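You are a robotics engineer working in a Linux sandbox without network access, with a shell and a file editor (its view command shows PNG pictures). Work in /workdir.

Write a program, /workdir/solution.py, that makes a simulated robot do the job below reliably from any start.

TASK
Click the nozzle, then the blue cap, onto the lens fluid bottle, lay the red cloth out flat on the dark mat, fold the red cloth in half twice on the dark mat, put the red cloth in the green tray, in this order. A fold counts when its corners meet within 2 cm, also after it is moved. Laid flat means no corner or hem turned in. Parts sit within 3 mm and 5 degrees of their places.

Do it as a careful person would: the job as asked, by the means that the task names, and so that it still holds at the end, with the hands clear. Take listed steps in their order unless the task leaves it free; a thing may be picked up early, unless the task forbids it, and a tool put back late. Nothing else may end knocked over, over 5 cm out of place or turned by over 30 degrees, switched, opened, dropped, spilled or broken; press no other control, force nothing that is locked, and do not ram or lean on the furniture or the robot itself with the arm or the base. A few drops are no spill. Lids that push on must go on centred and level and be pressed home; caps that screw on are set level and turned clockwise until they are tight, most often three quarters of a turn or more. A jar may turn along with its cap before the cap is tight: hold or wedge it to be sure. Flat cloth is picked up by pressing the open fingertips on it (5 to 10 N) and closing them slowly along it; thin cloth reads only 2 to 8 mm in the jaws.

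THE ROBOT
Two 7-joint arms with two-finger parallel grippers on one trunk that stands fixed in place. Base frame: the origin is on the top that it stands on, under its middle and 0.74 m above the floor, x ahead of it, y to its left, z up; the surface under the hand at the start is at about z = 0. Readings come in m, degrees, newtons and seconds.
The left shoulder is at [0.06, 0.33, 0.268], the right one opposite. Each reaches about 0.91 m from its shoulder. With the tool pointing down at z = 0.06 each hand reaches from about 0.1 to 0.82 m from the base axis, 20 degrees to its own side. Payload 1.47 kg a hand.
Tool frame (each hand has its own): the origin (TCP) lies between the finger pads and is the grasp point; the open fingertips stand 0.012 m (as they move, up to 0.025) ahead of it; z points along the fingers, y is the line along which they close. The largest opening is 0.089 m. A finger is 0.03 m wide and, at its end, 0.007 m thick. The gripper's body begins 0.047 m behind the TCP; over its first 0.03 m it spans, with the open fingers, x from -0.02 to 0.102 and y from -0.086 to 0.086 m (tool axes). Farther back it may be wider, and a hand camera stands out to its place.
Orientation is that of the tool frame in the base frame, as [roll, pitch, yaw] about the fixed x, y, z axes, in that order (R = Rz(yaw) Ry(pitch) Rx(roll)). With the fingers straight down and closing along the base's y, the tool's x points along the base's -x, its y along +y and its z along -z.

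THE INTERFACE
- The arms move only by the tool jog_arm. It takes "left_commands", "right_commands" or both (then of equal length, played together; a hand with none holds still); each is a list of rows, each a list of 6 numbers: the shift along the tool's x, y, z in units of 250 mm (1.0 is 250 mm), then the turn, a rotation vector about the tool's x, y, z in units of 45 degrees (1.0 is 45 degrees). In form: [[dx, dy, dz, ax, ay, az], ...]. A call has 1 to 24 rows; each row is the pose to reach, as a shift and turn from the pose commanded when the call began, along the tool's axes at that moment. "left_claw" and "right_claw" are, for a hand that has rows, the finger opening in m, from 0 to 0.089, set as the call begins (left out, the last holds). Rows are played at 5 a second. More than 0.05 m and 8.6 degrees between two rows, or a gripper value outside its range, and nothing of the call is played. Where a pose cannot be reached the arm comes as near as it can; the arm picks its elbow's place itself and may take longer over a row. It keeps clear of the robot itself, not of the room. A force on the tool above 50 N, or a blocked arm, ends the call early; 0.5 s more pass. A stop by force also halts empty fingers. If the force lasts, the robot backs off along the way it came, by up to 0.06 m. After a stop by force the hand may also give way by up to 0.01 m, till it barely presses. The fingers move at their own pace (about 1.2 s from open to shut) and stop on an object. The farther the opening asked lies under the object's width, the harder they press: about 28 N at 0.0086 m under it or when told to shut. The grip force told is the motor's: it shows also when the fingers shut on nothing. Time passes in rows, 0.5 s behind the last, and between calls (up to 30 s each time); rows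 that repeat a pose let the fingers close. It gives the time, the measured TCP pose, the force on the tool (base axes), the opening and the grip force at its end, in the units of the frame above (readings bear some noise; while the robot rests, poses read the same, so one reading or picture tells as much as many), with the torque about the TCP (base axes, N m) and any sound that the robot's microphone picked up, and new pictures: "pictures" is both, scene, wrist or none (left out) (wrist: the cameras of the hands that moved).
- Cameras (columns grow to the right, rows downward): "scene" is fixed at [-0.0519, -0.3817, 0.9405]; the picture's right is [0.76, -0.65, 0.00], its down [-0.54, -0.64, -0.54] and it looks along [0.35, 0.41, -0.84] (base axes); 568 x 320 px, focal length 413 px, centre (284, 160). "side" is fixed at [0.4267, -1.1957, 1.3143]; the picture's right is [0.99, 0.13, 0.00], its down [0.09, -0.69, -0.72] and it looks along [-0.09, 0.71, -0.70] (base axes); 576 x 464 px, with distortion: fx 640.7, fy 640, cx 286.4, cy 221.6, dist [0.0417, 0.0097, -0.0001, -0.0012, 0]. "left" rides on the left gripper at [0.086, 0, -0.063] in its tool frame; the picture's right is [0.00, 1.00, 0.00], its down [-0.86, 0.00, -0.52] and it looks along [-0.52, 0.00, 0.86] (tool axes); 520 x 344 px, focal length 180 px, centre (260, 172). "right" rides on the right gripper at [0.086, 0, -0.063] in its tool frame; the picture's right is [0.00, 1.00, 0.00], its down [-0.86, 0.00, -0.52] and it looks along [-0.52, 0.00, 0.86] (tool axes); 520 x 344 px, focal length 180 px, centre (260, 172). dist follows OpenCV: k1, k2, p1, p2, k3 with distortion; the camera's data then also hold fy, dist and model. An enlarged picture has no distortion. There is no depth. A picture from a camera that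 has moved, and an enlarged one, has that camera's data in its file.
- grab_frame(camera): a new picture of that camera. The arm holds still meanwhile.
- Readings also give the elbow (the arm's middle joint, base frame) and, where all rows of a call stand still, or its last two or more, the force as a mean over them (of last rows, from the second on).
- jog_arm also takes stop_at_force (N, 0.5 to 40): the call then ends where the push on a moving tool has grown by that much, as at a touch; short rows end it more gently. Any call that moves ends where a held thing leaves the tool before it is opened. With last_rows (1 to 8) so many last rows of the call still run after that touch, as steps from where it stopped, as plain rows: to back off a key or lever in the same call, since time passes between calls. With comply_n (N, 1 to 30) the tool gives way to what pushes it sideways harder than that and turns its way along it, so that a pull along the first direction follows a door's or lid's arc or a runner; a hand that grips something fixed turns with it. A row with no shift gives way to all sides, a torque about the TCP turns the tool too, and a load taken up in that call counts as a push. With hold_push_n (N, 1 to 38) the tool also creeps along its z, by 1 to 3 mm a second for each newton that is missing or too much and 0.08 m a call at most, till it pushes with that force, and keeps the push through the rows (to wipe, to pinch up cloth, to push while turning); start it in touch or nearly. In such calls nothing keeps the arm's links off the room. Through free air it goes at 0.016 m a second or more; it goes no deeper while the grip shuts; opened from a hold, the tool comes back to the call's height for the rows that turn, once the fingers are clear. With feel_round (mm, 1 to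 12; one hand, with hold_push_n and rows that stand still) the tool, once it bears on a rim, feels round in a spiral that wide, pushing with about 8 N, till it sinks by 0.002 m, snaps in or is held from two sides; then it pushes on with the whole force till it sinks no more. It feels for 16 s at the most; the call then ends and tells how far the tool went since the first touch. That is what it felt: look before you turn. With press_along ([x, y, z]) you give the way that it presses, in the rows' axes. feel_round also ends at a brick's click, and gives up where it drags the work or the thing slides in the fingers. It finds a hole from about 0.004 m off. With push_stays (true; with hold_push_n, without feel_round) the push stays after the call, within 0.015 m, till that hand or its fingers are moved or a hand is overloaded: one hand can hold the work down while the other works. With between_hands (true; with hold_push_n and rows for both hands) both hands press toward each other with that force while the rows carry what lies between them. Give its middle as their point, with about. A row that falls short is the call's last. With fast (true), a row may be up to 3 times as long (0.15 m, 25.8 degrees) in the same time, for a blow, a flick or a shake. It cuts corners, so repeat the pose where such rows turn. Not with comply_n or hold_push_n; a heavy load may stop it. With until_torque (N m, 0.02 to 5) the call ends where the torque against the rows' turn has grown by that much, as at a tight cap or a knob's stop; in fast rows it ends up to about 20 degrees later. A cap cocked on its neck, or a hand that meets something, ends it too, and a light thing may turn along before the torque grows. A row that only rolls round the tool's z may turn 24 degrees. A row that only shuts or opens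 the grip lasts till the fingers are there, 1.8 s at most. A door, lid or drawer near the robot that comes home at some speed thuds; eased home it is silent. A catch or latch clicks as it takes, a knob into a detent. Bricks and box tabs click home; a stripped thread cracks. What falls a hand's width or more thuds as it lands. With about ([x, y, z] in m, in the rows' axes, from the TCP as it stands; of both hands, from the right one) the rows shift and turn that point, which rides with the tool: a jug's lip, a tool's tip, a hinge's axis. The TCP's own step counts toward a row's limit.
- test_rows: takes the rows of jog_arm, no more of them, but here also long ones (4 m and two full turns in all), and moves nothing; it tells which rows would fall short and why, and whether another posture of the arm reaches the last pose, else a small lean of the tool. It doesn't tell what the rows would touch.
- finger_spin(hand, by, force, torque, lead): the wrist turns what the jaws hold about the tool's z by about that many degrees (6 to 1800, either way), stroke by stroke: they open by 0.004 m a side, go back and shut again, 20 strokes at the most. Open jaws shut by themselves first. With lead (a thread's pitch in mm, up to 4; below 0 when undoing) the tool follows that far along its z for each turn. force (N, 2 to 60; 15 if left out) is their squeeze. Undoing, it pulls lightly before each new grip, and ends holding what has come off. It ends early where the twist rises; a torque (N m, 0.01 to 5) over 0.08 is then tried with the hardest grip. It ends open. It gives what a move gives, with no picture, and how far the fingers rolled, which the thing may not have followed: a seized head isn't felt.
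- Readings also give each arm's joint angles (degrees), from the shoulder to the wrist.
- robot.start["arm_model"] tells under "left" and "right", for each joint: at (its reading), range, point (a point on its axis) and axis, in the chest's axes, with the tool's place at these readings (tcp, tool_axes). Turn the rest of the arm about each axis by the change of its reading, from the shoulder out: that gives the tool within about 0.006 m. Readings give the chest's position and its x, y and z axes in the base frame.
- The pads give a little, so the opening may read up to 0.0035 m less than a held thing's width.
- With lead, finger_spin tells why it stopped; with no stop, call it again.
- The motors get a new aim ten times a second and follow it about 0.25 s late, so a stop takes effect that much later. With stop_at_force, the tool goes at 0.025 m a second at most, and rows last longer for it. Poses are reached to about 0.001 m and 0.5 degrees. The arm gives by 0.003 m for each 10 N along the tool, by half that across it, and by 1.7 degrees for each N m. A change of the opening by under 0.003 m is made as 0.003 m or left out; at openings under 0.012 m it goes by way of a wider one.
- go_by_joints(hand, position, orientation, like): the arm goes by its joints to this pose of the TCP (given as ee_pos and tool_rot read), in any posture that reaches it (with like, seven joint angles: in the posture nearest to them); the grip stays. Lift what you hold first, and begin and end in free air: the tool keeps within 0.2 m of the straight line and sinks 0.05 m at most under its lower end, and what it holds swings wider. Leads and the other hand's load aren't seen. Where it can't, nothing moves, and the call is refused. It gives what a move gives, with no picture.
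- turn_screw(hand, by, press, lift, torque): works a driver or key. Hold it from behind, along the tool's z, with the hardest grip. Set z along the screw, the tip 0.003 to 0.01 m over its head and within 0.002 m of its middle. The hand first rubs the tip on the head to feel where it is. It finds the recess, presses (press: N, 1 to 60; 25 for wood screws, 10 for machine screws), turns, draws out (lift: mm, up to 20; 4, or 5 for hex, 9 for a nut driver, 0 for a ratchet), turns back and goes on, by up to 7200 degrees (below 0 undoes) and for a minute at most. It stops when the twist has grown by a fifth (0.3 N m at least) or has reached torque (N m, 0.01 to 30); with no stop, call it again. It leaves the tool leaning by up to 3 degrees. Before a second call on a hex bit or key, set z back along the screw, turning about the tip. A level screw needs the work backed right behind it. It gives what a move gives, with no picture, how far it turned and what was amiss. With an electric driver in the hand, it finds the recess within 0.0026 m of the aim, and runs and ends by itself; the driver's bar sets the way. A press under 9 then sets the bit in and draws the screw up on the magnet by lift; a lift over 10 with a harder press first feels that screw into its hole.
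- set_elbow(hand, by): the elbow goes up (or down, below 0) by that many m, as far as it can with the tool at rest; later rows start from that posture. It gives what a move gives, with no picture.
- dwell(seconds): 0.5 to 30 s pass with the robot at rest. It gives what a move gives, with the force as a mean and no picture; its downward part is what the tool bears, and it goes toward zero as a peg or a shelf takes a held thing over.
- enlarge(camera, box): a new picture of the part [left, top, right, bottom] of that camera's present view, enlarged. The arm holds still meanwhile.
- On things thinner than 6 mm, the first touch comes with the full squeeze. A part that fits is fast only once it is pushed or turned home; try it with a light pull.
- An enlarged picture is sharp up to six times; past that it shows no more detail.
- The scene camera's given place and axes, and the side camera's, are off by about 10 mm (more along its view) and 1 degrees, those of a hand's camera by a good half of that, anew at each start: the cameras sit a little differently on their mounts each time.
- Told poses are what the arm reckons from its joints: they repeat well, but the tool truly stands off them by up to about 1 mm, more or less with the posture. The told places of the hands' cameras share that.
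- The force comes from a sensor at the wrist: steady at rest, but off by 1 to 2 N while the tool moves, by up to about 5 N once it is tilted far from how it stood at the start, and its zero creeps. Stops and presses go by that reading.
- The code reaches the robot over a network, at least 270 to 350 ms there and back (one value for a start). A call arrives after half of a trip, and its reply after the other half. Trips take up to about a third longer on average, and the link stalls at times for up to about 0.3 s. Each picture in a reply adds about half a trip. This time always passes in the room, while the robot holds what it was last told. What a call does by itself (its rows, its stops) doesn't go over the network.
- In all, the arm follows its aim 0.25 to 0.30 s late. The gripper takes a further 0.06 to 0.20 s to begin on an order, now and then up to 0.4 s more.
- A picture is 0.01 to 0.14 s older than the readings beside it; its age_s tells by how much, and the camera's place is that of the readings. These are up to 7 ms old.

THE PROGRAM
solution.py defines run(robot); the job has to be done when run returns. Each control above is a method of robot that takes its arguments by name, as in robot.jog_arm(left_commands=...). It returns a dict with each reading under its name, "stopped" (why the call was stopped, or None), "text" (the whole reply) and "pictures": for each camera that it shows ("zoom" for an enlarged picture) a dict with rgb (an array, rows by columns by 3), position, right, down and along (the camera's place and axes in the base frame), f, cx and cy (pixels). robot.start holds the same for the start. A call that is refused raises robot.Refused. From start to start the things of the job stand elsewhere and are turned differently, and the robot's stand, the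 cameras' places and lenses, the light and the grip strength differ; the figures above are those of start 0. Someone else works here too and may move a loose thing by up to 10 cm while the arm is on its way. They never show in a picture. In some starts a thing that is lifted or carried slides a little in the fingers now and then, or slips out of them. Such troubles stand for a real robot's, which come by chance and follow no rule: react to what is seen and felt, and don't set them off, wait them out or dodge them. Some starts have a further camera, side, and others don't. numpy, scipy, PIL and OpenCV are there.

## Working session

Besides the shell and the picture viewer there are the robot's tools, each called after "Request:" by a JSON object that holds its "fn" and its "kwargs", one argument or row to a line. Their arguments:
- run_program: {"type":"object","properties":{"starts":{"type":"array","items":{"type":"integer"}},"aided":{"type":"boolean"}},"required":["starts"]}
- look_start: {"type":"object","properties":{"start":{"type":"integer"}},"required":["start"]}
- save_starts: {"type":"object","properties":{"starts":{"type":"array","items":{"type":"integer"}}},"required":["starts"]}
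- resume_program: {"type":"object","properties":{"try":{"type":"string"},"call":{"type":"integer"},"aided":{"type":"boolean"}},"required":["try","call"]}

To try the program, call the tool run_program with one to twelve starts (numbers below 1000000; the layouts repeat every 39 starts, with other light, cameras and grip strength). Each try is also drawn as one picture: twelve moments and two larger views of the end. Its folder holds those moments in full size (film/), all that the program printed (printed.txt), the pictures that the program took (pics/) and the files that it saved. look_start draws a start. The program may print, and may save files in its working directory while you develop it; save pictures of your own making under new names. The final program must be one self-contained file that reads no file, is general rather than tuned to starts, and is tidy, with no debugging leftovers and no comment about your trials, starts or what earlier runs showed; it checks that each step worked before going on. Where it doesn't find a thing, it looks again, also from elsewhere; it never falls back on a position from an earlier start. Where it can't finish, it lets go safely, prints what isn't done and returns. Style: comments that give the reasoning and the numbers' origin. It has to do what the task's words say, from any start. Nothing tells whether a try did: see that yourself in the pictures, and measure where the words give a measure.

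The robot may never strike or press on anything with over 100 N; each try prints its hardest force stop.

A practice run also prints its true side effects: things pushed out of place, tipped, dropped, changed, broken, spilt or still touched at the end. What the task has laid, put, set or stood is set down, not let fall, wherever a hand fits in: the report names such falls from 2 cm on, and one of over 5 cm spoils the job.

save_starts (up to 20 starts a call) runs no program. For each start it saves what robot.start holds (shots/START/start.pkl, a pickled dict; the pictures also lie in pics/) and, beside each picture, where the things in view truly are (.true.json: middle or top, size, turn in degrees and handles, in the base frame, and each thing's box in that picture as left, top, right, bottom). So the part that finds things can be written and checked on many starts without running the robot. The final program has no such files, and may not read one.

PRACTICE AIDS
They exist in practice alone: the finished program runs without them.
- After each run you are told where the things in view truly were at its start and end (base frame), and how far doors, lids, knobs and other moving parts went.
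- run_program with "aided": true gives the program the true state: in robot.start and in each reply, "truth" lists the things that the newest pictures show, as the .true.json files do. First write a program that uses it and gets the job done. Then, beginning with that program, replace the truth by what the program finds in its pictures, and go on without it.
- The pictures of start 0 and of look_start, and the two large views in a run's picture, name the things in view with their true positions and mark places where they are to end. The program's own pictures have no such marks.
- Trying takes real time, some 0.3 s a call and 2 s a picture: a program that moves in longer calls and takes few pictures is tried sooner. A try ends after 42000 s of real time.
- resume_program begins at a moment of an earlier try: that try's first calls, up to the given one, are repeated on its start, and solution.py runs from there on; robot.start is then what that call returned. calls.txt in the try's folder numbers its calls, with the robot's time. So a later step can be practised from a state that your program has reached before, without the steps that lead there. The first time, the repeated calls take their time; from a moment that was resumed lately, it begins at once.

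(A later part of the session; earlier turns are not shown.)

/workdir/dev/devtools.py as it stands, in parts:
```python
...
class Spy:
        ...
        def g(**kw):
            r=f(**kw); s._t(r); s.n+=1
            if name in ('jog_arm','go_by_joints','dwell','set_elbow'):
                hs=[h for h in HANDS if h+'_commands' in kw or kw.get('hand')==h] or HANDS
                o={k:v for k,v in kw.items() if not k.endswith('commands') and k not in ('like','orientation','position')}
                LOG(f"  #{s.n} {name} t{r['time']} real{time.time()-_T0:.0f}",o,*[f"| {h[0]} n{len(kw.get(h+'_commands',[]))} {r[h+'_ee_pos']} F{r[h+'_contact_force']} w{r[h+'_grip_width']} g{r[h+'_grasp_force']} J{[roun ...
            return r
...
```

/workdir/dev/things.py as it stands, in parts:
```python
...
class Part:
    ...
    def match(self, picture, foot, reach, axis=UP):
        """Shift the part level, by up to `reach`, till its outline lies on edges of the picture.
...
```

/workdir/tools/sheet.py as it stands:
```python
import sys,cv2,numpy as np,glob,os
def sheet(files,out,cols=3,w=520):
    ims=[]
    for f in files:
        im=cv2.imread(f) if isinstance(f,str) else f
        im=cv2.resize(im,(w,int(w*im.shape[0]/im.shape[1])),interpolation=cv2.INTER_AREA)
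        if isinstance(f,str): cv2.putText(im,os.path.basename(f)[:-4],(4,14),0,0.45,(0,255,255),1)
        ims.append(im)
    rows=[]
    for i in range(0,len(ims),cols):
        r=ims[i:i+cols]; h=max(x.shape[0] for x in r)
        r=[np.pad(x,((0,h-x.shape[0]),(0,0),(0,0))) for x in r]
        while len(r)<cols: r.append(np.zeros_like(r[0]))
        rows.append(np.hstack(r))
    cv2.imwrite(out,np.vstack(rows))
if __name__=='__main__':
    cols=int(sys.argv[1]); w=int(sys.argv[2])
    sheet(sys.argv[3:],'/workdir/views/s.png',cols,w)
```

```bash
cd /workdir && for d in runs/047_*; do echo "== $d"; grep -h 'TRIAL\|OFF drawn\|OFF before 2' $d/log.txt | sed -e 's/ z \[.*//' | cut -c1-110; done; ls runs/047_start*/p_* | wc -l; ls runs/047_start*/p_* | head -30; grep -h TRY runs/058*/log.txt runs/059*/log.txt | cut -c1-140 | head -60
```

```text
== runs/047_start11
OFF before 2 e [59, 62, -231, -235] u [-75, -71, -80, -79]
OFF drawn 2 e [42, 47, -216, -222] u [-78, -74, -81, -81]
TRIAL sim off [0.0029, 0.0035]
OFF before 2 e [230, 231, -53, -58] u [-69, -69, -72, -71]
OFF drawn 2 e [217, 218, -41, -44] u [-70, -69, -74, -75]
TRIAL sim off [0.0026, 0.0019]
OFF before 2 e [97, 98, -174, -178] u [-70, -68, -75, -75]
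OFF drawn 2 e [84, 84, -172, -177] u [-72, -70, -79, -77]
TRIAL sim light [0.0026, 0.0019]
OFF before 2 e [190, 188, -94, -98] u [-64, -62, -75, -73]
OFF drawn 2 e [177, 175, -82, -88] u [-69, -68, -75, -75]
TRIAL sim off [0.0032, 0.0026]
OFF before 2 e [137, 135, -129, -134] u [-75, -73, -74, -74]
OFF drawn 2 e [122, 121, -120, -141] u [-85, -83, -71, -57]
TRIAL sim light [0.0029, 0.0019]
OFF before 2 e [143, 136, -110, -140] u [-70, -70, -84, -69]
OFF drawn 2 e [129, 125, -97, -131] u [-82, -80, -87, -71]
TRIAL sim off [0.0032, 0.0026]
== runs/047_start12
== runs/047_start14
OFF before 2 e [146, 145, -147, -151] u [-76, -74, -74, -72]
OFF drawn 2 e [132, 131, -130, -134] u [-68, -65, -70, -70]
TRIAL seq light [0.0024, 0.0019]
OFF before 2 e [137, 137, -141, -142] u [-85, -81, -79, -78]
OFF drawn 2 e [122, 124, -128, -131] u [-84, -78, -75, -74]
TRIAL seq light [0.0048, 0.0019]
OFF before 2 e [134, 137, -140, -143] u [-86, -79, -77, -76]
OFF drawn 2 e [122, 127, -127, -130] u [-81, -71, -75, -74]
TRIAL seq light [0.0024, 0.0019]
== runs/047_start19
OFF before 2 e [56, 53, -236, -239] u [-76, -72, -73, -71]
OFF drawn 2 e [39, 37, -222, -225] u [-77, -74, -83, -79]
TRIAL sim off [0.0029, 0.0019]
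OFF before 2 e [220, 222, -54, -58] u [-70, -70, -76, -72]
OFF drawn 2 e [215, 216, -42, -45] u [-69, -70, -76, -74]
TRIAL sim light [0.004, 0.0048]
OFF before 2 e [93, 94, -182, -184] u [-72, -72, -76, -74]
OFF drawn 2 e [85, 80, -172, -173] u [-76, -77, -77, -76]
TRIAL sim off [0.0032, 0.0019]
OFF before 2 e [179, 177, -98, -99] u [-69, -70, -73, -71]
OFF drawn 2 e [170, 168, -88, -90] u [-63, -64, -72, -69]
TRIAL seq light [0.0024, 0.0019]
OFF before 2 e [135, 135, -138, -143] u [-67, -68, -70, -67]
OFF drawn 2 e [127, 125, -130, -133] u [-71, -71, -74, -72]
TRIAL sim off [0.0032, 0.0036]
== runs/047_start21
OFF before 2 e [57, 60, -235, -234] u [-72, -70, -70, -67]
OFF drawn 2 e [41, 43, -220, -219] u [-77, -75, -62, -59]
TRIAL seq off [0.0036, 0.0036]
OFF before 2 e [142, 145, -143, -142] u [-73, -71, -68, -65]
OFF drawn 2 e [131, 132, -130, -130] u [-64, -62, -67, -65]
TRIAL seq off [0.004, 0.0048]
== runs/047_start22
== runs/047_start23
OFF before 2 e [57, 59, -232, -235] u [-67, -71, -77, -74]
OFF drawn 2 e [47, 46, -214, -219] u [-74, -77, -83, -82]
TRIAL sim off [0.0025, 0.0022]
OFF before 2 e [223, 221, -52, -55] u [-73, -74, -73, -72]
OFF drawn 2 e [222, 220, -38, -41] u [-68, -69, -75, -72]
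TRIAL sim off [0.004, 0.004]
OFF before 2 e [97, 96, -183, -182] u [-70, -71, -73, -73]
OFF drawn 2 e [86, 86, -175, -173] u [-76, -77, -73, -73]
TRIAL sim light [0.0032, 0.0022]
OFF before 2 e [139, 136, -141, -139] u [-69, -69, -73, -74]
OFF drawn 2 e [128, 126, -131, -131] u [-70, -69, -67, -69]
TRIAL seq off [0.0025, 0.0022]
OFF before 2 e [130, 133, -130, -133] u [-75, -75, -78, -78]
OFF drawn 2 e [131, 125, -113, -115] u [-75, -80, -86, -87]
TRIAL sim off [0.0032, 0.0029]
== runs/047_start25
OFF before 2 e [233, 232, -57, -60] u [-72, -73, -69, -72]
OFF drawn 2 e [220, 219, -40, -44] u [-84, -85, -73, -75]
TRIAL sim light [0.002, 0.0024]
OFF before 2 e [95, 94, -174, -175] u [-73, -73, -71, -72]
OFF drawn 2 e [86, 85, -175, -175] u [-68, -70, -59, -60]
TRIAL seq light [0.0024, 0.006]
OFF before 2 e [184, 182, -96, -96] u [-75, -75, -67, -70]
OFF drawn 2 e [176, 174, -84, -83] u [-82, -80, -71, -74]
TRIAL sim light [0.0024, 0.0024]
OFF before 2 e [135, 134, -127, -134] u [-77, -76, -71, -72]
OFF drawn 2 e [138, 136, -117, -123] u [-64, -62, -71, -73]
TRIAL seq light [0.0036, 0.0112]
OFF before 2 e [142, 140, -135, -141] u [-74, -73, -64, -66]
OFF drawn 2 e [131, 128, -119, -124] u [-74, -72, -74, -76]
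TRIAL seq off [0.0036, 0.0036]
== runs/047_start26
OFF before 2 e [57, 60, -233, -236] u [-79, -66, -75, -73]
OFF drawn 2 e [40, 46, -220, -223] u [-78, -69, -75, -74]
TRIAL sim light [0.0019, 0.0036]
OFF before 2 e [219, 223, -53, -56] u [-73, -68, -71, -70]
OFF drawn 2 e [218, 221, -40, -43] u [-74, -69, -72, -70]
TRIAL sim off [0.0029, 0.0036]
OFF before 2 e [96, 99, -182, -182] u [-73, -67, -70, -69]
OFF drawn 2 e [82, 86, -172, -171] u [-96, -91, -74, -73]
TRIAL seq off [0.0, 0.0024]
OFF before 2 e [178, 175, -97, -96] u [-74, -71, -72, -72]
OFF drawn 2 e [175, 171, -85, -87] u [-62, -59, -74, -73]
TRIAL seq off [0.0017, 0.0024]
OFF before 2 e [140, 138, -138, -141] u [-63, -60, -67, -64]
OFF drawn 2 e [132, 129, -128, -129] u [-60, -58, -68, -65]
TRIAL seq light [0.0024, 0.0048]
== runs/047_start28
== runs/047_start3
OFF before 2 e [52, 58, -233, -237] u [-76, -73, -70, -69]
OFF drawn 2 e [38, 42, -214, -225] u [-77, -74, -64, -55]
TRIAL seq off [0.0027, 0.0023]
OFF before 2 e [226, 232, -49, -60] u [-65, -62, -71, -62]
OFF drawn 2 e [217, 221, -34, -44] u [-57, -53, -77, -72]
TRIAL seq off [0.0027, 0.0103]
OFF before 2 e [96, 100, -176, -188] u [-73, -69, -74, -65]
OFF drawn 2 e [91, 92, -165, -177] u [-70, -70, -84, -77]
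TRIAL sim light [0.003, 0.003]
OFF before 2 e [180, 181, -83, -95] u [-75, -74, -78, -71]
OFF drawn 2 e [175, 175, -67, -82] u [-57, -56, -80, -76]
TRIAL seq off [0.0023, 0.0023]
OFF before 2 e [139, 138, -121, -139] u [-68, -67, -81, -73]
OFF drawn 2 e [134, 133, -115, -133] u [-73, -72, -79, -71]
TRIAL sim off [0.0027, 0.0027]
== runs/047_start7
OFF before 2 e [63, 53, -231, -226] u [-73, -75, -56, -89]
OFF drawn 2 e [51, 38, -215, -209] u [-76, -76, -60, -91]
TRIAL sim off [0.0031, 0.0021]
OFF before 2 e [227, 220, -47, -48] u [-75, -74, -50, -80]
OFF drawn 2 e [219, 211, -47, -41] u [-49, -47, -47, -76]
TRIAL seq off [0.0036, 0.0023]
OFF before 2 e [99, 91, -183, -188] u [-71, -70, -49, -74]
OFF drawn 2 e [87, 79, -171, -173] u [-62, -65, -60, -88]
TRIAL seq off [0.0029, 0.0036]
OFF before 2 e [182, 173, -92, -94] u [-64, -64, -54, -81]
OFF drawn 2 e [172, 163, -95, -99] u [-47, -49, -34, -61]
TRIAL seq light [0.0029, 0.0021]
127
runs/047_start11/p_001_drawn.jpg
runs/047_start11/p_002_eased.jpg
runs/047_start11/p_003_shut.jpg
runs/047_start11/p_004_drawn.jpg
runs/047_start11/p_005_eased.jpg
runs/047_start11/p_006_shut.jpg
runs/047_start11/p_007_drawn.jpg
runs/047_start11/p_008_eased.jpg
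runs/047_start11/p_009_shut.jpg
runs/047_start11/p_010_drawn.jpg
runs/047_start11/p_011_eased.jpg
runs/047_start11/p_012_shut.jpg
runs/047_start11/p_013_drawn.jpg
runs/047_start11/p_014_eased.jpg
runs/047_start11/p_015_shut.jpg
runs/047_start11/p_016_drawn.jpg
runs/047_start11/p_017_eased.jpg
runs/047_start11/p_018_shut.jpg
runs/047_start11/p_019_tent.jpg
runs/047_start14/p_001_drawn.jpg
runs/047_start14/p_002_eased.jpg
runs/047_start14/p_003_shut.jpg
runs/047_start14/p_004_drawn.jpg
runs/047_start14/p_005_eased.jpg
runs/047_start14/p_006_shut.jpg
runs/047_start14/p_007_drawn.jpg
runs/047_start14/p_008_eased.jpg
runs/047_start14/p_009_shut.jpg
runs/047_start19/p_001_drawn.jpg
runs/047_start19/p_002_eased.jpg
TRY op 43 push 7 w 30 19 g 28 drawn [9, 14, 19, 15] before -7 5 mid 4.0 -1.8
TRY op 43 push 7 w 23 19 g 28 drawn [12, 11, 12, 10] before -12 0 mid 5.3 -0.8
TRY op 43 push 7 w 23 42 g 7 drawn [21, 26, 16, 16] before -10 -0 mid 3.4 -1.6
```

```bash
cd /workdir && python3 tools/sheet.py 3 500 runs/047_start11/p_00[1-6]* runs/047_start14/p_00[1-3]* runs/047_start19/p_00[1-3]*
```

```text
(no output)
```

View /workdir/views/s.png

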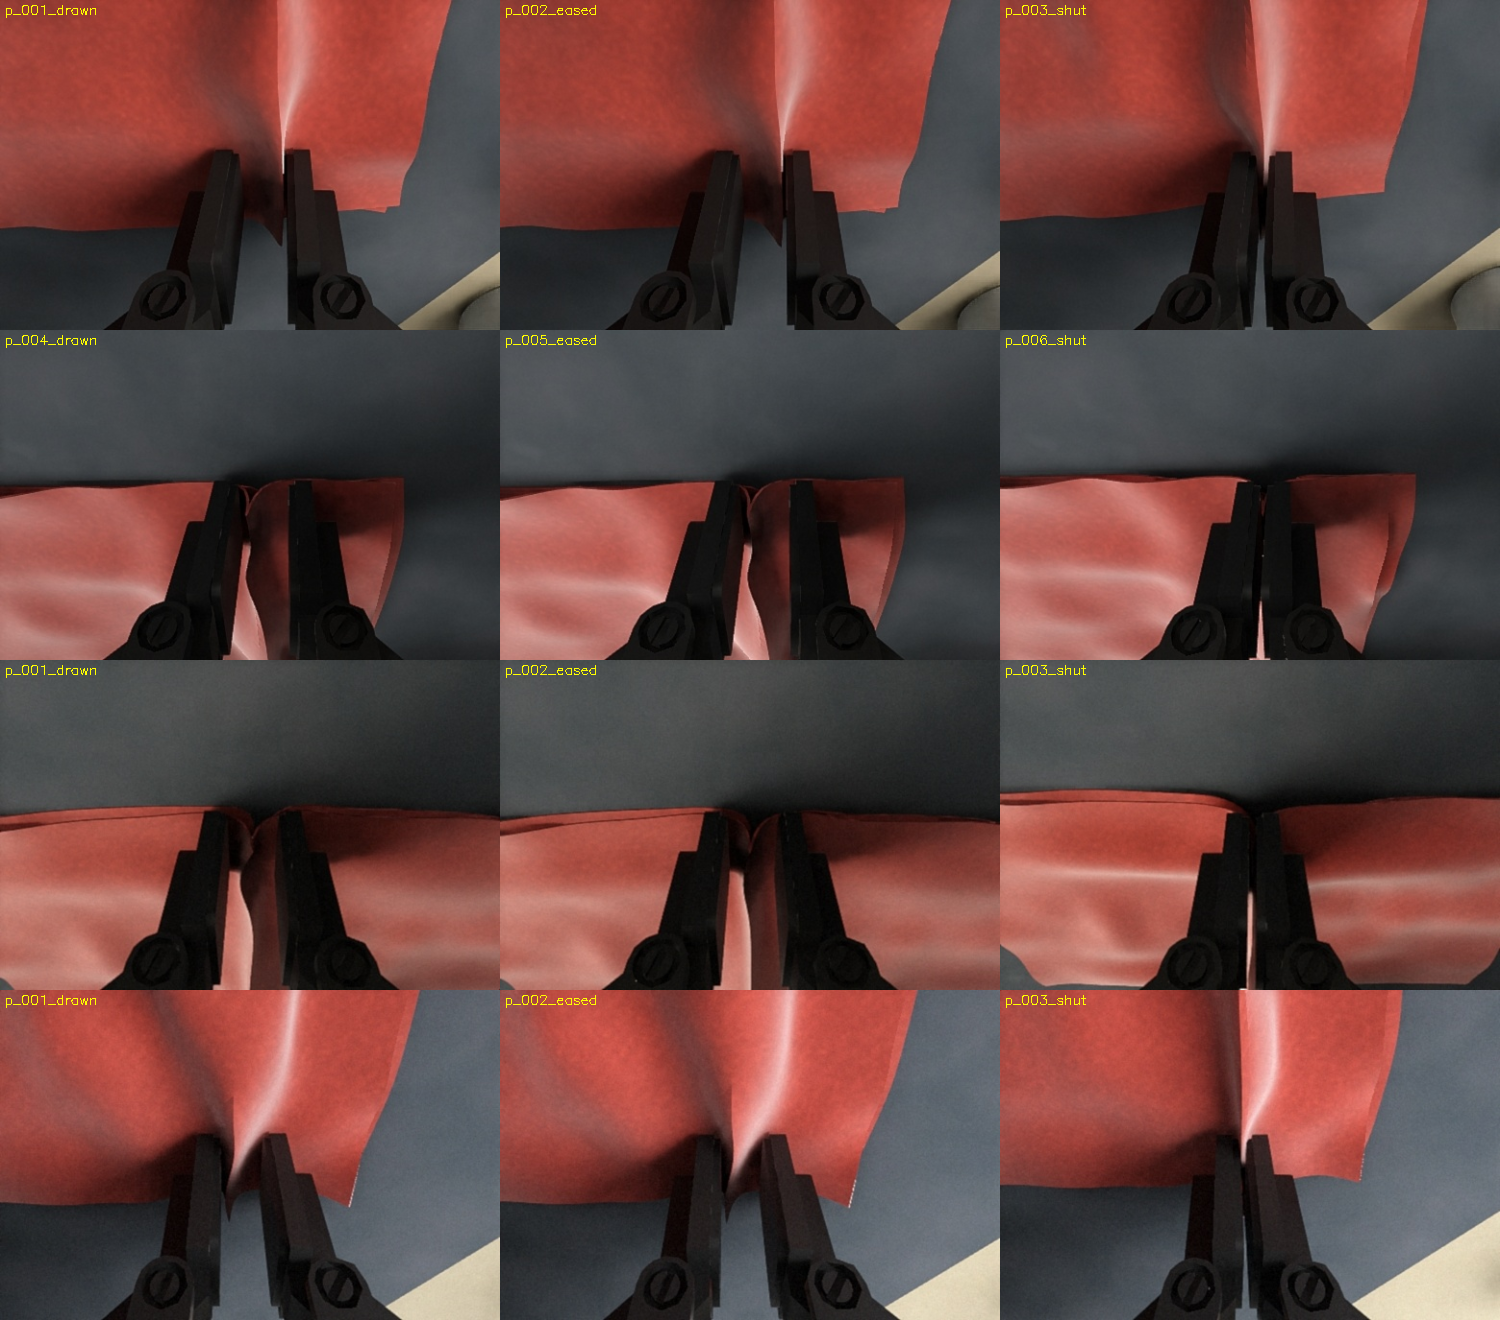

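```bash
cd /workdir && cat > tools/drawn.py <<'E'
import sys,glob,re,ast
for run in sys.argv[1:]:
  for d in sorted(glob.glob(f'/workdir/runs/{run}_*')):
    base=None;o=[]
    for l in open(d+'/log.txt'):
        m=re.match(r'OFF (\w+) 2 e (\[.*?\]) u (\[.*?\])',l)
        if m:
            e=ast.literal_eval(m[2]); L=(e[0]-e[3],e[1]-e[2])
            if m[1]=='before': base=L; o.append('\n   [%d %d]'%L)
            elif m[1] in('released',): o.append('=>'+l.split()[-1])
            elif m[1] not in('hung','laid','c0','c1','c2','c3') and m[1][0] not in 'hl': o.append('%s(%d,%d)'%(m[1],base[0]-L[0],base[1]-L[1]))
        elif base and l.startswith('PINCH'): o.append('w'+'/'.join('%.0f'%(float(x)*1e4) for x in re.findall(r"t', ([0-9.]+)",l)))
        elif l.startswith('PICK') and base: o.append(l.strip()[5:])
        elif l.startswith('LOOK'): base=None
    if o: print(d[14:],*o)
E
python3 tools/drawn.py 044 045 046 059 | cut -c1-260
```

```text
044_start1 
   [295 290] w24/19 
   [283 274] w36/113Traceback (most recent call last):
  File "/workdir/tools/drawn.py", line 11, in <module>
    elif m[1] not in('hung','laid','c0','c1','c2','c3') and m[1][0] not in 'hl': o.append('%s(%d,%d)'%(m[1],base[0]-L[0],base[1]-L[1]))
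                                                                                                            ~~~~^^^
TypeError: 'NoneType' object is not subscriptable
```

```bash
cd /workdir && sed -i "s/elif m\[1\] not in('hung'/elif base and m[1] not in('hung'/" tools/drawn.py && python3 tools/drawn.py 044 045 046 059 | cut -c1-260
```

```text
044_start1 
   [295 290] w24/19 
   [283 274] w36/113
044_start10 
   [291 283] w23/19 
   [286 273] w23/30 tent(104,104) =>39
044_start13 
   [288 295] w0/20 
   [288 281] w16/32 tent(80,80) =>47
044_start15 
   [289 292] w27/20 
   [290 279] w24/104 
   [291 287] w24/41 tent(83,83) =>19
044_start17 
   [292 292] w23/36 tent(82,84) =>11
044_start20 
   [294 294] w24/41 tent(91,95) =>14
044_start27 
   [291 290] w0/24 
   [280 273] w4/27 
   [268 261] w16/32 tent(105,104) =>31
044_start8 
   [294 297] w28/24 
   [283 288] w24/24 
   [271 274] w24/108
044_start9 
   [293 294] w25/32 tent(87,92) =>22
045_start11 
   [287 294] p2 (16, 1) step(11,11) step(16,17) step(31,30) w29/19 z50(33,33) tent(65,70) stand True =>84
045_start12 
   [289 292] p2 (16, 1) step(4,6) step(15,17) step(25,28) w23/21 z50(22,32) tent(61,72) stand True =>92
045_start14 
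   [296 296] p2 (9, 1) step(6,8) step(15,18) step(27,29) w24/40 z50(33,36) tent(87,89) stand True =>10
045_start18 
   [291 291] p2 (16, 1) step(6,9) step(16,19) step(28,30) w24/19 z50(32,37) tent(69,74) stand True =>82
045_start19 
   [296 295] p2 (16, 1) step(8,9) step(16,17) step(32,33) w29/19 z50(31,35) tent(70,76) stand True =>83
045_start21 
   [288 287] p2 (16, 0) step(11,11) step(14,16) step(28,29) w28/36 z50(31,33) tent(85,88) stand False =>17
045_start22 
   [289 290] p2 (9, 0) step(4,7) step(14,16) step(23,26) w20/33 z50(37,43) tent(86,94) stand True =>30
045_start3 
   [294 295] p2 (9, 1) step(8,7) step(17,17) step(29,31) w27/19 z50(37,38) tent(79,79) stand True =>30
045_start4 
   [296 290] p2 (16, 1) step(10,10) step(16,19) step(30,32) w25/21 z50(34,39) tent(72,80) stand True =>87
045_start6 
   [293 294] p2 (9, 1) step(7,7) step(15,17) step(27,29) w24/40 z50(34,37) tent(85,88) stand True =>17
045_start7 
   [296 290] p2 (16, 1) step(11,13) step(18,20) step(29,31) w23/29 z50(41,44) tent(94,97) stand True =>14
046_start11 
   [291 294] p2 (0.012, 0.04) seeded(4,6) drawn(26,31) again(20,27) seeded(21,27) drawn(34,42) w26/102 z50(36,43) tent(66,76) =>75
046_start14 
   [289 298] p2 (0.012, 0.046) seeded(5,6) drawn(31,36) again(27,32) seeded(27,31) drawn(53,66) w24/32 z50(51,65) tent(78,95) =>30
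046_start19 
   [294 291] p2 (0.012, 0.04) seeded(5,9) drawn(38,41) again(11,20) seeded(15,27) drawn(37,52) w19/79 z50(37,53) tent(58,80) =>171
046_start21 
   [293 297] p2 (0.012, 0.046) seeded(6,6) drawn(35,34) again(20,20) seeded(24,22) drawn(60,61) w24/36 z50(61,61) tent(93,95) =>15
046_start25 
   [292 294] p2 (0.012, 0.046) seeded(11,10) drawn(35,36) again(18,18) seeded(12,13) drawn(47,48) w40/28 z50(47,49) tent(75,77) =>42
046_start26 
   [286 291] p2 (0.012, 0.046) seeded(7,6) drawn(33,34) again(19,20) seeded(24,24) drawn(56,62) w17/31 z50(55,61) tent(79,91) =>38
046_start28 
   [293 295] p2 (0.012, 0.04) seeded(5,5) drawn(32,33) again(14,13) seeded(18,19) drawn(41,44) w23/23 z50(42,47) tent(67,75) =>22
046_start7 
   [294 293] p2 (0.012, 0.04) seeded(8,6) drawn(35,35) again(20,20) seeded(25,26) drawn(57,59) w23/29 z50(58,61) tent(84,91) =>25
059_start16 
   [297 292] w47/19 
   [290 281] w31/19 
   [289 281] w25/19
```

```bash
cd /workdir && cat dev/res2.py dev/r27.py dev/devtools.py dev/aid3.py; sed -n '215,240p' dev/motion.py; cat dev/bench.py
```

```text
import glob,os,re
def resume(robot):
    run='/workdir/runs/'+RESUME; log=open(run+'/log.txt').read()
    b=Bench(Spy(robot)); r=b.room
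    l=[l for l in log.split('\n') if l.startswith('CALIB')][-1]; b.mounts=eval(l[l.index('{'):],{'array':np.array}); mid=np.array(re.findall(r'\[([^\]]*)\]',l)[0].split(),float); r.mat=Rectangle(mid,0,(.45,.5))
    l=[l for l in log.split('\n') if l.startswith('TRAY')][0]; r.tray=Rectangle(np.array(re.findall(r'\[([^\]]*)\]',l)[0].split(),float),float(l.split(']')[1].split()[0]),(.222,.222))
    b.note(b.robot.grab_frame(camera='scene')); T=b.robot.truth; s=int(run.split('start')[-1])%39
    for f in glob.glob(f'/workdir/shots/{s}/pics/*.true.json'):
        for q in json.load(open(f))['things']: T.setdefault(q['name'],q)
    r.things['bottle']=np.array(T['lens fluid bottle']['centre'][:2]); r.things['cloth']=np.array(T['red cloth']['centre'][:2])
    b.parking['left']=Pose((0.26,max(0.48,mid[1]+0.36)),0.28,10); V.seed=0
    f=[l for l in log.split('\n') if l.startswith('FOLD1')]
    return b,heading(float(f[0].split()[1])-90)
def pop():
    L=[l for l in open('/workdir/queue.txt') if l.strip()]; open('/workdir/queue.txt','w').writelines(L[1:]); return eval('dict(%s)'%L[0]),L[0].strip()
def run(robot):
    b,closed=resume(robot); spec,text=pop(); LOG('SPEC',text); print(text); fo=Folder(b)
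    try: experiment(fo,closed,spec)
    except Exception: LOG("EXC", traceback.format_exc()); print("BUG")
    finish(b)
def rehang(fo,shape,front,depth,op,push,lean,lay='A',tilt=35,shake=0):
    b=fo.bench; poses,out=edge_grips(fo,shape,left_of(front),depth,op,lean); mark(fo,[p.xy for p in poses.values()],'rehang')
    shut=scoop2(fo,poses,out,op,push); LOG('WH rehang w',b.opening('left'),b.opening('right'))
    shut={h:p.but(lean=p.lean+out*lean) for h,p in shut.items()}; V.now['lay']=lay; ridge=bearing(shut); end=midpoint(shut)+out*0.02
    fo.carry([carried(shut,midpoint(shut)-out*0.05,0.11)],speed=0.08)
    hang,lay,brush=fo.fold_path(shut,ridge,end,0.012,tilt); LOG('WH room',[round(1000*fo.path_room([s])) for s in hang+lay+[brush]])
    fo.carry([carried(shut,midpoint(shut)-out*0.07,0.20)],speed=0.1,rest=3); offsets(fo,'up',out); fixed(fo,'up',np.array([*midpoint(b.aim),0.1]),zoom=2.5)
    for k in range(shake):
        m=midpoint(b.aim); b.play(by_hand([carried(shut,m,z) for z in (0.24,0.20,0.24,0.20,0.20,0.20)])); offsets(fo,'shaken',out)
    fo.lay_fold(carried(shut,midpoint(b.aim),0.2),ridge,end,0.012,tilt); V.now['lay']='A'
def experiment(fo,closed,s):
    b=fo.bench; shape=fo.view(tag='strip')
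    room,poses=fo.strip_grips(shape,closed); plan=next(filter(None,(fo.plan_packet(poses,t) for t in (40,25,15,0))),None)
    ORDER[2]=sorted(range(4),key=lambda k:((shape.C[k,:2]-midpoint(poses))@heading(bearing(poses)-90)<0,shape.C[k,2])); sort_corners(fo,shape,poses)
    fo.hover(poses); b.move({h:p.but(z=0.04) for h,p in poses.items()},claw=RIDGE,rest=2)
    for k in range(s['n']):
        w=one_try(fo,poses,RIDGE,7)
        if s['lo']<=w[1]<=s['hi'] and 0.0008<w[0]<0.006: break
        let_out(fo,poses,RIDGE)
    else: return
    V.now['lay']=s.get('lay','A')
    fo.trail=[]; fo.carry([carried(poses,midpoint(poses),0.085)],speed=0.08,rest=1); front=fo.front=fo.lay_fold(poses,*plan)
    shape=fo.view(tag='packet'); result(fo,shape,'packet'); wh(fo,'packet',front); LOG('WH call',b.robot.n)
    for a in s['re']:
        rehang(fo,shape,front,*a); shape=fo.view(tag='packet'); result(fo,shape,'packet'); wh(fo,'packet',front)

# ---------------------------------------------------------------- dev only
import time, json, pickle, traceback
np.set_printoptions(precision=4, suppress=True, linewidth=200)
_LOG=open('log.txt','w'); _T0=time.time()
def LOG(*a): print(*a,file=_LOG,flush=True)
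def extra(r):
    return ' / '.join(l for l in r['text'].split('\n') if not l.startswith(('time','left_','right_','chest')) and 'joints allow' not in l)
class Spy:
    """wraps robot: logs each call, keeps truth"""
    def __init__(s,robot):
        s._r=robot; s.start=robot.start; s.Refused=robot.Refused; s.truth={}; s.n=0; s._t(robot.start)
    def _t(s,r):
        for t in r.get('truth') or []: s.truth[t['name']]=t
    def __getattr__(s,name):
        f=getattr(s._r,name)
        def g(**kw):
            r=f(**kw); s._t(r); s.n+=1
            if name in ('jog_arm','go_by_joints','dwell','set_elbow'):
                hs=[h for h in HANDS if h+'_commands' in kw or kw.get('hand')==h] or HANDS
                o={k:v for k,v in kw.items() if not k.endswith('commands') and k not in ('like','orientation','position')}
                LOG(f"  #{s.n} {name} t{r['time']} real{time.time()-_T0:.0f}",o,*[f"| {h[0]} n{len(kw.get(h+'_commands',[]))} {r[h+'_ee_pos']} F{r[h+'_contact_force']} w{r[h+'_grip_width']} g{r[h+'_grasp_force']} J{[round(j) for j in r[h+'_joint angles']]}" for h in hs],extra(r)[:260])
            return r
        return g
def truecloth(a,tag=''):
    a.note(a.robot.grab_frame(camera='scene')) if 'red cloth' not in a.robot.truth or tag!='nopic' else None
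    t=a.robot.truth['red cloth']; LOG(tag,'CLOTH',t['own_corners'],'open',t['lies_open'],'top',t['top_z']); return np.array(t['own_corners'])
def project(pic,P):
    d=np.asarray(P,float)-pic['position']; z=d@pic['along']
    return np.stack([pic['cx']+pic['f']*(d@pic['right'])/z, pic['cy']+pic['f']*(d@pic['down'])/z],-1)
def snap(a,cam,P=None,zoom=1,name=None):
    pic=a.note(a.robot.grab_frame(camera=cam))['pictures'][cam]
    if P is not None:
        u,v=project(pic,P); H,W=pic['rgb'].shape[:2]; w,h=W/zoom,H/zoom
        l=np.clip(u-w/2,0,W-w); t=np.clip(v-h/2,0,H-h)
        pic=a.robot.enlarge(camera=cam,box=[int(l),int(t),int(l+w),int(t+h)])['pictures']['zoom']
    if name: cv2.imwrite(f'v_{name}.png',pic['rgb'][:,:,::-1])
    return pic
def variant(robot):
    return int(abs(robot.start['right_ee_pos'][0]*1e4+robot.start['left_ee_pos'][1]*1e4))

NAMES={'bottle':'lens fluid bottle','nozzle':'white dropper nozzle','blue cap':'blue dropper cap'}
def tr(b,name):
    t=b.robot.truth.get(name); return t and (t['centre'],t['yaw'],t['tilt'])
SEEN=[]; DROPS={}
def saw(w,part,tag,close,sight):
    b=w.bench; t=b.robot.truth.get(NAMES[part.name]); n=len(SEEN); foot,share,axis=sight.foot,sight.share,sight.axis
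    c=foot+axis*(0.037 if part.name=='bottle' else part.height/2)
    e=(c-t['centre'])*1000 if t else np.zeros(3); R=b.measured('right').R
    LOG('SAW',n,part.name,tag,'z%.2f'%close.position[2],'share %.2f %.2f'%(share,sight.score),'err',e.round(1),'axis',round(np.degrees(np.arccos(axis[2]))),round(azimuth(axis)),'true',t and t['tilt'])
    SEEN.append(dict(part=part.name,tag=tag,pic=close.data,mount=b.mounts['right'],truth=t,foot=foot,axis=axis,pose=(b.measured('right').p,R)))
    im=np.ascontiguousarray(close.rgb[:,:,::-1])
    for p in part.silhouette(close,foot,axis)[0][::3]: cv2.circle(im,tuple(np.rint(p).astype(int).tolist()),1,(0,0,255),-1)
    cv2.imwrite(f'a_{n:03d}{tag}{share:.2f}.jpg',im)
def check(w,tag):
    b=w.bench; T=b.robot.truth
    if not T: LOG('CHECK',tag,'snaps',b.snaps); return
    b.note(b.robot.grab_frame(camera='right'))
    B=np.array(T[NAMES['bottle']]['centre'])*(1,1,0)
    LOG('CHECK',tag,'snaps',b.snaps,'B',B[:2],T[NAMES['bottle']]['tilt'],*[(((T[NAMES[n]]['centre']-B)*1000).round().tolist(),T[NAMES[n]]['tilt']) for n in ('nozzle','blue cap') if NAMES[n] in T])
def drop(w,part):
    """test only: let the part fall on the way"""
    if not DROPS.get(part.name): return
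    DROPS[part.name]-=1; b=w.bench; rs=np.random.RandomState(variant(b.robot)+DROPS[part.name]+len(part.name)); a=b.aim['right']
    B=b.room.things['bottle']; xy=B+unit(np.array([.27,.03])-B)*.1
    b.move({'right':within_reach('right',a.but(xy=xy,z=.14,lean=heading(a.yaw)*rs.uniform(25,50)))}); b.stay(['right'],claw=.045); LOG('DROPPED')
def peek(w,tag,hand='right'):
    if ORDER[1]!=2: return
    b=w.bench; pic=b.picture(hand); pose=b.measured(hand)
    box=pose.p+np.array(list(itertools.product((0.015,),(-0.055,0.055),(-0.012,0.075))))@pose.R.T
    z=b.close_up(hand,pic,box,0); PEEK[0]+=1; cv2.imwrite(f'p_{PEEK[0]:03d}_{tag}.jpg',z.rgb[:,:,::-1])
    DATA.append(dict(tag='peek_'+tag,n=PEEK[0],pic=z.data,mount=b.mounts[hand],truth=b.robot.truth['red cloth'],pose=(pose.p,pose.R)))
PEEK=[0]

    def swing(self, hand, pose):
        """Go through free air by the joints, to the posture with the elbow straight up.

        Left to themselves over many moves, the elbows wander outward until they meet a wall.
        """
        side = 1 if hand == "right" else -1
        bearing, radius = arm_azimuth(hand, pose.xy), arm_radius(hand, pose.xy)
        # Shoulder, elbow and wrist pitch need only be rough; these hold for a hand held high.
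        like = [side * bearing, 170 * (radius - 0.47), 0, 195 - 190 * radius, 0, 75, side * (bearing - pose.yaw)]
        turn = Rotation.from_matrix(pose.R).as_euler("xyz", degrees=True)
        reply = self.note(self.robot.go_by_joints(hand=hand, position=pose.p.tolist(), orientation=turn.tolist(),
                                                  like=[float(angle) for angle in like]))
        self.aim[hand] = self.measured(hand)
        self.pushed.discard(hand)
        return not reply["stopped"]

    def stay(self, hands, rows=1, **options):
        return self.play({hand: [self.aim[hand]] * rows for hand in hands}, **options)

FINGERTIP = 0.025   # nearly shut, the fingertips stand this far ahead of the TCP
CLEAR = 0.20        # at this height the fingers pass over everything on the table
NEAR = 0.42         # this near its shoulder a hand can swing and turn clear of the wall
# Views of the table before the robot (hand, place and height of the camera, yaw), each wrist turned three ways.
SURVEY = (("right", (0.36, 0.0), 0.36, -80), ("right", (0.26, -0.03), 0.40, 10), ("right", (0.28, 0.03), 0.42, 100),
          ("left", (0.38, 0.18), 0.45, 0), ("left", (0.36, 0.12), 0.36, -100), ("left", (0.38, 0.25), 0.40, 90))


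def drawn_in(hand, pose):
    return pose.but(xy=SHOULDER[hand][:2] + NEAR * heading(arm_azimuth(hand, pose.xy)), z=min(pose.z, 0.35), lean=(0, 0))


def by_fingertips(hand, xy, yaw, lean=(0.0, 0.0)):
    """The pose whose shut fingertips touch the table at xy."""
    pose = within_reach(hand, Pose(xy, FINGERTIP, wrist_yaw(hand, xy, yaw), lean))
    return pose.but(xy=pose.xy - FINGERTIP * pose.R[:2, 2])


def astride(hand, xy, yaw, lean=(0.0, 0.0)):
    """The pose whose open fingertips touch the table to both sides of xy.

    For reach it may only lean along the gap between them, or one finger would stay in the air. It
    then stands on the fingers' rear corners, 15 mm from their middle, so it goes forward for that.
    """
    yaw = wrist_yaw(hand, xy, yaw)
    for more in sorted(range(-39, 40, 3), key=abs):
        pose = Pose(xy + heading(yaw) * np.clip(more / 600, -0.01, 0.01), FINGERTIP, yaw, lean + heading(yaw) * more)
        pose = pose.but(xy=pose.xy - FINGERTIP * pose.R[:2, 2])
        if 0.148 < stretch(hand, pose) < 0.635:
            return pose
    return Pose(xy, FINGERTIP, yaw, lean)


class Bench(Arms):
    """The arms with their cameras, and what they have found out about the table."""

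    def __init__(self, robot):
        super().__init__(robot)
        self.room = Room()
        self.mounts = {hand: np.zeros(6) for hand in HANDS}
        # Where a hand waits: high, on its own side, out of the other hand's way and view.
        self.parking = {"left": Pose((0.26, 0.48), 0.28, 10), "right": Pose((0.33, -0.27), 0.30, 0)}

    def go(self, hand, pose):
        """Take an empty hand to a pose high over the table, with its fingers open. True if it got there."""
        if self.aim[hand].z < CLEAR - 0.01 or self.opening(hand) < OPEN - 0.005:
            self.move({hand: self.aim[hand].but(z=max(CLEAR, self.aim[hand].z))}, claw=OPEN)
        stops = [pose]
        if self.room.mat is not None and self.arc_room(hand, self.aim[hand], pose) < 0.02:
            stops = [drawn_in(hand, end) for end in (self.aim[hand], pose) if arm_radius(hand, end.xy) > NEAR + 0.01] + stops
        for stop in stops:
            try:
                if not self.swing(hand, stop):
                    return False
            except self.robot.Refused:
                if self.room.mat is None or self.room.before_wall(body(hand, within_reach(hand, stop))) > 0:
                    self.move({hand: within_reach(hand, stop)}, rest=1, stop_at_force=15)
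        return dist(self.aim[hand].p, pose.p) < 0.015

    def arc_room(self, hand, a, b):
        """Going by its joints, a hand swings round its shoulder; how far from the wall does it stay at the least?"""
        radius = max(arm_radius(hand, a.xy), arm_radius(hand, b.xy))
        bearings = np.linspace(arm_azimuth(hand, a.xy), arm_azimuth(hand, b.xy), 9)
        poses = [a.toward(b, t).but(xy=SHOULDER[hand][:2] + radius * heading(bearing))
                 for t, bearing in zip(np.linspace(0, 1, 9), bearings)]
        return min(self.room.before_wall(body(hand, pose)[:9]) for pose in poses)

    def park(self, hand):
        if dist(self.aim[hand].p, self.parking[hand].p) > 0.01:
            self.go(hand, self.parking[hand])

    def picture(self, hand):
        """A new picture. The camera's told place strays from the told tool by a millimetre, so it is worked out anew."""
        data = self.note(self.robot.grab_frame(camera=hand))["pictures"][hand]
        pose = self.measured(hand)
        return Picture({**data, "position": pose.p + pose.R @ CAMERA_IN_TOOL}, self.mounts[hand])

    def close_up(self, hand, picture, points, border=8):
        """An enlarged picture of the part of the present view that holds these points."""
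        pixels = picture.project(points)
        low = np.maximum(pixels.min(axis=0) - border, 0)
        high = np.minimum(pixels.max(axis=0) + border, picture.rgb.shape[1::-1])
        box = [int(edge) for edge in (*low, *high)]
        data = self.robot.enlarge(camera=hand, box=box)["pictures"]["zoom"]
        return Picture({**data, "position": picture.data["position"]}, self.mounts[hand])

    def look(self, hand, xy, height, yaw):
        if self.room.mat is not None:
            # The walls behind the mat and to its left leave no room to look from farther out.
            xy = np.minimum(xy, self.room.mat.middle + (0.17, 0.25))
        # Nor can the arm fold up so far as to look down close by its shoulder.
        xy = xy + heading(arm_azimuth(hand, xy)) * max(0.2 - arm_radius(hand, xy), 0)
        self.park(OTHER[hand])
        self.go(hand, camera_over(hand, xy, height, yaw))
        return self.picture(hand)

    def survey(self):
        """Find the mat and the tray, and calibrate both hand cameras on the mat's edges."""
        self.park("left")
        views = []
        for aside in (0.0, -0.06, 0.06):
            for hand, (x, y), height, yaw in SURVEY:
                views.append((hand, self.look(hand, (x, y + aside), height, yaw).data))
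            mat = find_mat([Picture(data) for _, data in views])
            if mat is not None:
                mounts, mat, error = calibrate(views, mat)
                LOG("CALIB", error, mat.middle, mat.size, mounts)  #DEV
                if error < 0.6 and dist(mat.size, MAT_SIZE) < 0.015:
                    self.mounts, self.room.mat = mounts, mat
                    self.parking["left"] = Pose((0.26, max(0.48, mat.middle[1] + 0.36)), 0.28, 10)
                    return self.find_tray()
        raise Failed("the dark mat is nowhere in sight")

    def find_tray(self):
        """Look for the tray beside the mat, and measure it from straight above."""
        mat = self.room.mat
        around = mat.middle + (0.1, -0.35) if self.room.tray is None else self.room.tray.middle
        for turn in (0, 0, -30, 30, 0):
            tray = spot_tray(self.look("right", around, 0.42, turn), mat)
            if tray is None:
                around = around + (-0.06, turn / 200)
            elif dist(tray.middle, around) < 0.07 and np.abs(tray.size - TRAY_SIZE).max() < 0.012:
                self.room.tray = Rectangle(tray.middle, tray.yaw, (TRAY_SIZE, TRAY_SIZE))
                LOG("TRAY", tray.middle, tray.yaw, tray.size, tr(self, "green tray"))  #DEV
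                return
            else:
                around = np.minimum(tray.middle, mat.middle + 0.2)
        # With the cloth over its rim the tray can't be measured, and its last place stands.
        if self.room.tray is None:
            raise Failed("the green tray is nowhere in sight")

    def touch(self, hand, pose, thickness=0.012):
        """Lower the hand at this place until the fingertips meet what lies there, no thicker than told."""
        # The force reading wavers while the tool moves, so a stop in mid-air is no touch.
        for _ in range(3):
            self.move({hand: pose.but(z=FINGERTIP - 0.02)}, speed=0.025, stop_at_force=3)
            if self.aim[hand].z < FINGERTIP + thickness:
                return True
        return False

    def shift(self, hands, by=(0.0, 0.0), up=0.0, **options):
        return self.move({hand: self.aim[hand].but(xy=self.aim[hand].xy + by, z=self.aim[hand].z + up)
                          for hand in hands}, **options)

    def rise(self, hands, z=CLEAR, **options):
        return self.move({hand: within_reach(hand, self.aim[hand].but(z=z)) for hand in hands}, **options)
```

```bash
cd /workdir && cat > tools/pz.py <<'E'
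import sys,glob,re
# right-hand readings in the calls before each first TRY
for d in sorted(glob.glob(f'/workdir/runs/{sys.argv[1]}_*')):
    L=open(d+'/log.txt').read().split('\n')
    for i,l in enumerate(L):
        if re.match('TRY (%s) '%sys.argv[2],l):
            o=[]
            for q in L[i-int(sys.argv[3]):i]:
                m=re.search(r'\| r n(\d+) \[(.*?)\] F\[(.*?)\] w(\S+) g(\S+)',q)
                if m: o.append('z%.1f F%.0f w%.0f g%.0f'%(float(m[2].split(',')[2])*1000,float(m[3].split(',')[2]),float(m[4])*1e4,float(m[5])))
            print(d[-7:],l[:52],'\n   ',' | '.join(o))
E
python3 tools/pz.py 061 0 10
```

```text
start12 TRY 0 slow op 45 in 13 ridge 21 w 23 36 g 28 | w0 57 
    z25.2 F5 w452 g1 | z26.2 F5 w372 g1 | z26.7 F4 w317 g1 | z27.0 F4 w247 g0 | z27.1 F4 w192 g0 | z27.0 F5 w117 g1 | z26.8 F5 w57 g2 | z26.8 F3 w36 g28 | z44.2 F-0 w36 g28
start13 TRY 0 low op 45 in 13 ridge 20 w 16 20 g 28 | w0 60  
    z49.4 F-0 w452 g0 | z27.1 F1 w452 g0 | z26.9 F2 w452 g0 | z28.0 F4 w304 g0 | z28.5 F3 w168 g0 | z28.2 F3 w60 g0 | z28.0 F2 w20 g28 | z46.7 F-0 w20 g28
start20 TRY 0 pre op 45 in 25 ridge 19 w 24 36 g 28 | w0 77  
    z49.2 F-0 w449 g0 | z25.3 F1 w449 g0 | z25.1 F7 w449 g1 | z26.3 F10 w305 g1 | z26.6 F7 w173 g0 | z27.9 F7 w77 g11 | z27.9 F7 w77 g11 | z42.2 F-0 w36 g28
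start20 TRY 0 pre op 41 in 5 ridge 19 w 36 96 g 28 | w0 108  
    z50.7 F-0 w415 g0 | z25.7 F1 w415 g1 | z25.3 F7 w415 g1 | z26.4 F8 w288 g1 | z26.6 F7 w161 g0 | z26.7 F6 w108 g19 | z26.7 F6 w96 g28 | z41.8 F-0 w96 g28
start21 TRY 0 soft op 41 in 5 ridge 20 w 44 32 g 28 | w0 48  
    z26.2 F1 w412 g0 | z25.7 F7 w416 g1 | z26.5 F7 w340 g1 | z26.9 F8 w264 g0 | z27.4 F1 w260 g0 | z27.3 F1 w48 g10 | z27.0 F2 w32 g28 | z46.6 F0 w32 g28
start21 TRY 0 low op 41 in 13 ridge 20 w 32 20 g 28 | w0 60  
    z50.1 F-0 w412 g0 | z26.2 F1 w412 g0 | z25.9 F4 w416 g0 | z26.8 F3 w284 g1 | z27.1 F2 w156 g0 | z26.8 F3 w60 g0 | z26.6 F2 w20 g28 | z45.2 F-0 w20 g28
start27 TRY 0 slow op 41 in 25 ridge 20 w 27 20 g 28 | w0 52 
    z25.8 F4 w408 g0 | z26.7 F5 w332 g0 | z26.8 F5 w288 g1 | z27.0 F5 w232 g0 | z27.2 F4 w164 g0 | z27.1 F3 w104 g1 | z26.8 F4 w52 g0 | z26.7 F3 w20 g28 | z44.4 F0 w20 g28
start28 TRY 0 slow op 41 in 13 ridge 18 w 23 26 g 28 | w0 40 
    z26.7 F5 w416 g1 | z27.3 F5 w340 g0 | z27.7 F5 w277 g1 | z27.8 F5 w221 g1 | z27.8 F5 w172 g0 | z27.9 F5 w109 g1 | z27.7 F3 w40 g2 | z27.7 F3 w26 g28 | z44.8 F-1 w26 g28
start28 TRY 0 pre op 45 in 13 ridge 20 w 23 36 g 28 | w0 40  
    z40.3 F-0 w449 g0 | z26.6 F1 w449 g1 | z26.0 F8 w452 g1 | z27.5 F9 w307 g0 | z27.9 F8 w172 g1 | z27.5 F7 w40 g16 | z27.5 F8 w36 g28 | z43.0 F-0 w36 g28
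start29 TRY 0 soft op 45 in 5 ridge 21 w 48 21 g 28 | w0 32  
    z25.3 F2 w453 g0 | z24.9 F8 w455 g1 | z26.3 F8 w336 g1 | z26.7 F8 w239 g1 | z27.1 F1 w237 g0 | z26.7 F1 w32 g0 | z26.8 F1 w21 g28 | z46.6 F0 w21 g28
start29 TRY 0 low op 41 in 25 ridge 21 w 37 113 g 21 | w0 11 
    z49.8 F0 w412 g0 | z26.0 F1 w412 g0 | z25.9 F3 w412 g0 | z26.8 F4 w276 g0 | z27.1 F3 w177 g1 | z27.1 F3 w115 g20 | z27.1 F3 w115 g20 | z46.2 F0 w113 g21
start30 TRY 0 soft op 45 in 13 ridge 20 w 23 20 g 28 | w0 51 
    z25.5 F0 w456 g0 | z25.1 F8 w456 g1 | z26.1 F8 w359 g2 | z26.7 F9 w269 g2 | z26.9 F2 w261 g1 | z26.8 F2 w51 g0 | z26.6 F2 w20 g28 | z45.6 F-0 w20 g28
_start4 TRY 0 slow op 45 in 5 ridge 21 w 25 29 g 28 | w0 44  
    z25.4 F4 w448 g0 | z26.0 F6 w365 g1 | z26.7 F5 w304 g1 | z27.0 F6 w239 g1 | z27.1 F4 w173 g0 | z26.9 F5 w120 g0 | z26.6 F4 w44 g1 | z26.5 F4 w29 g28 | z44.3 F0 w29 g28
```

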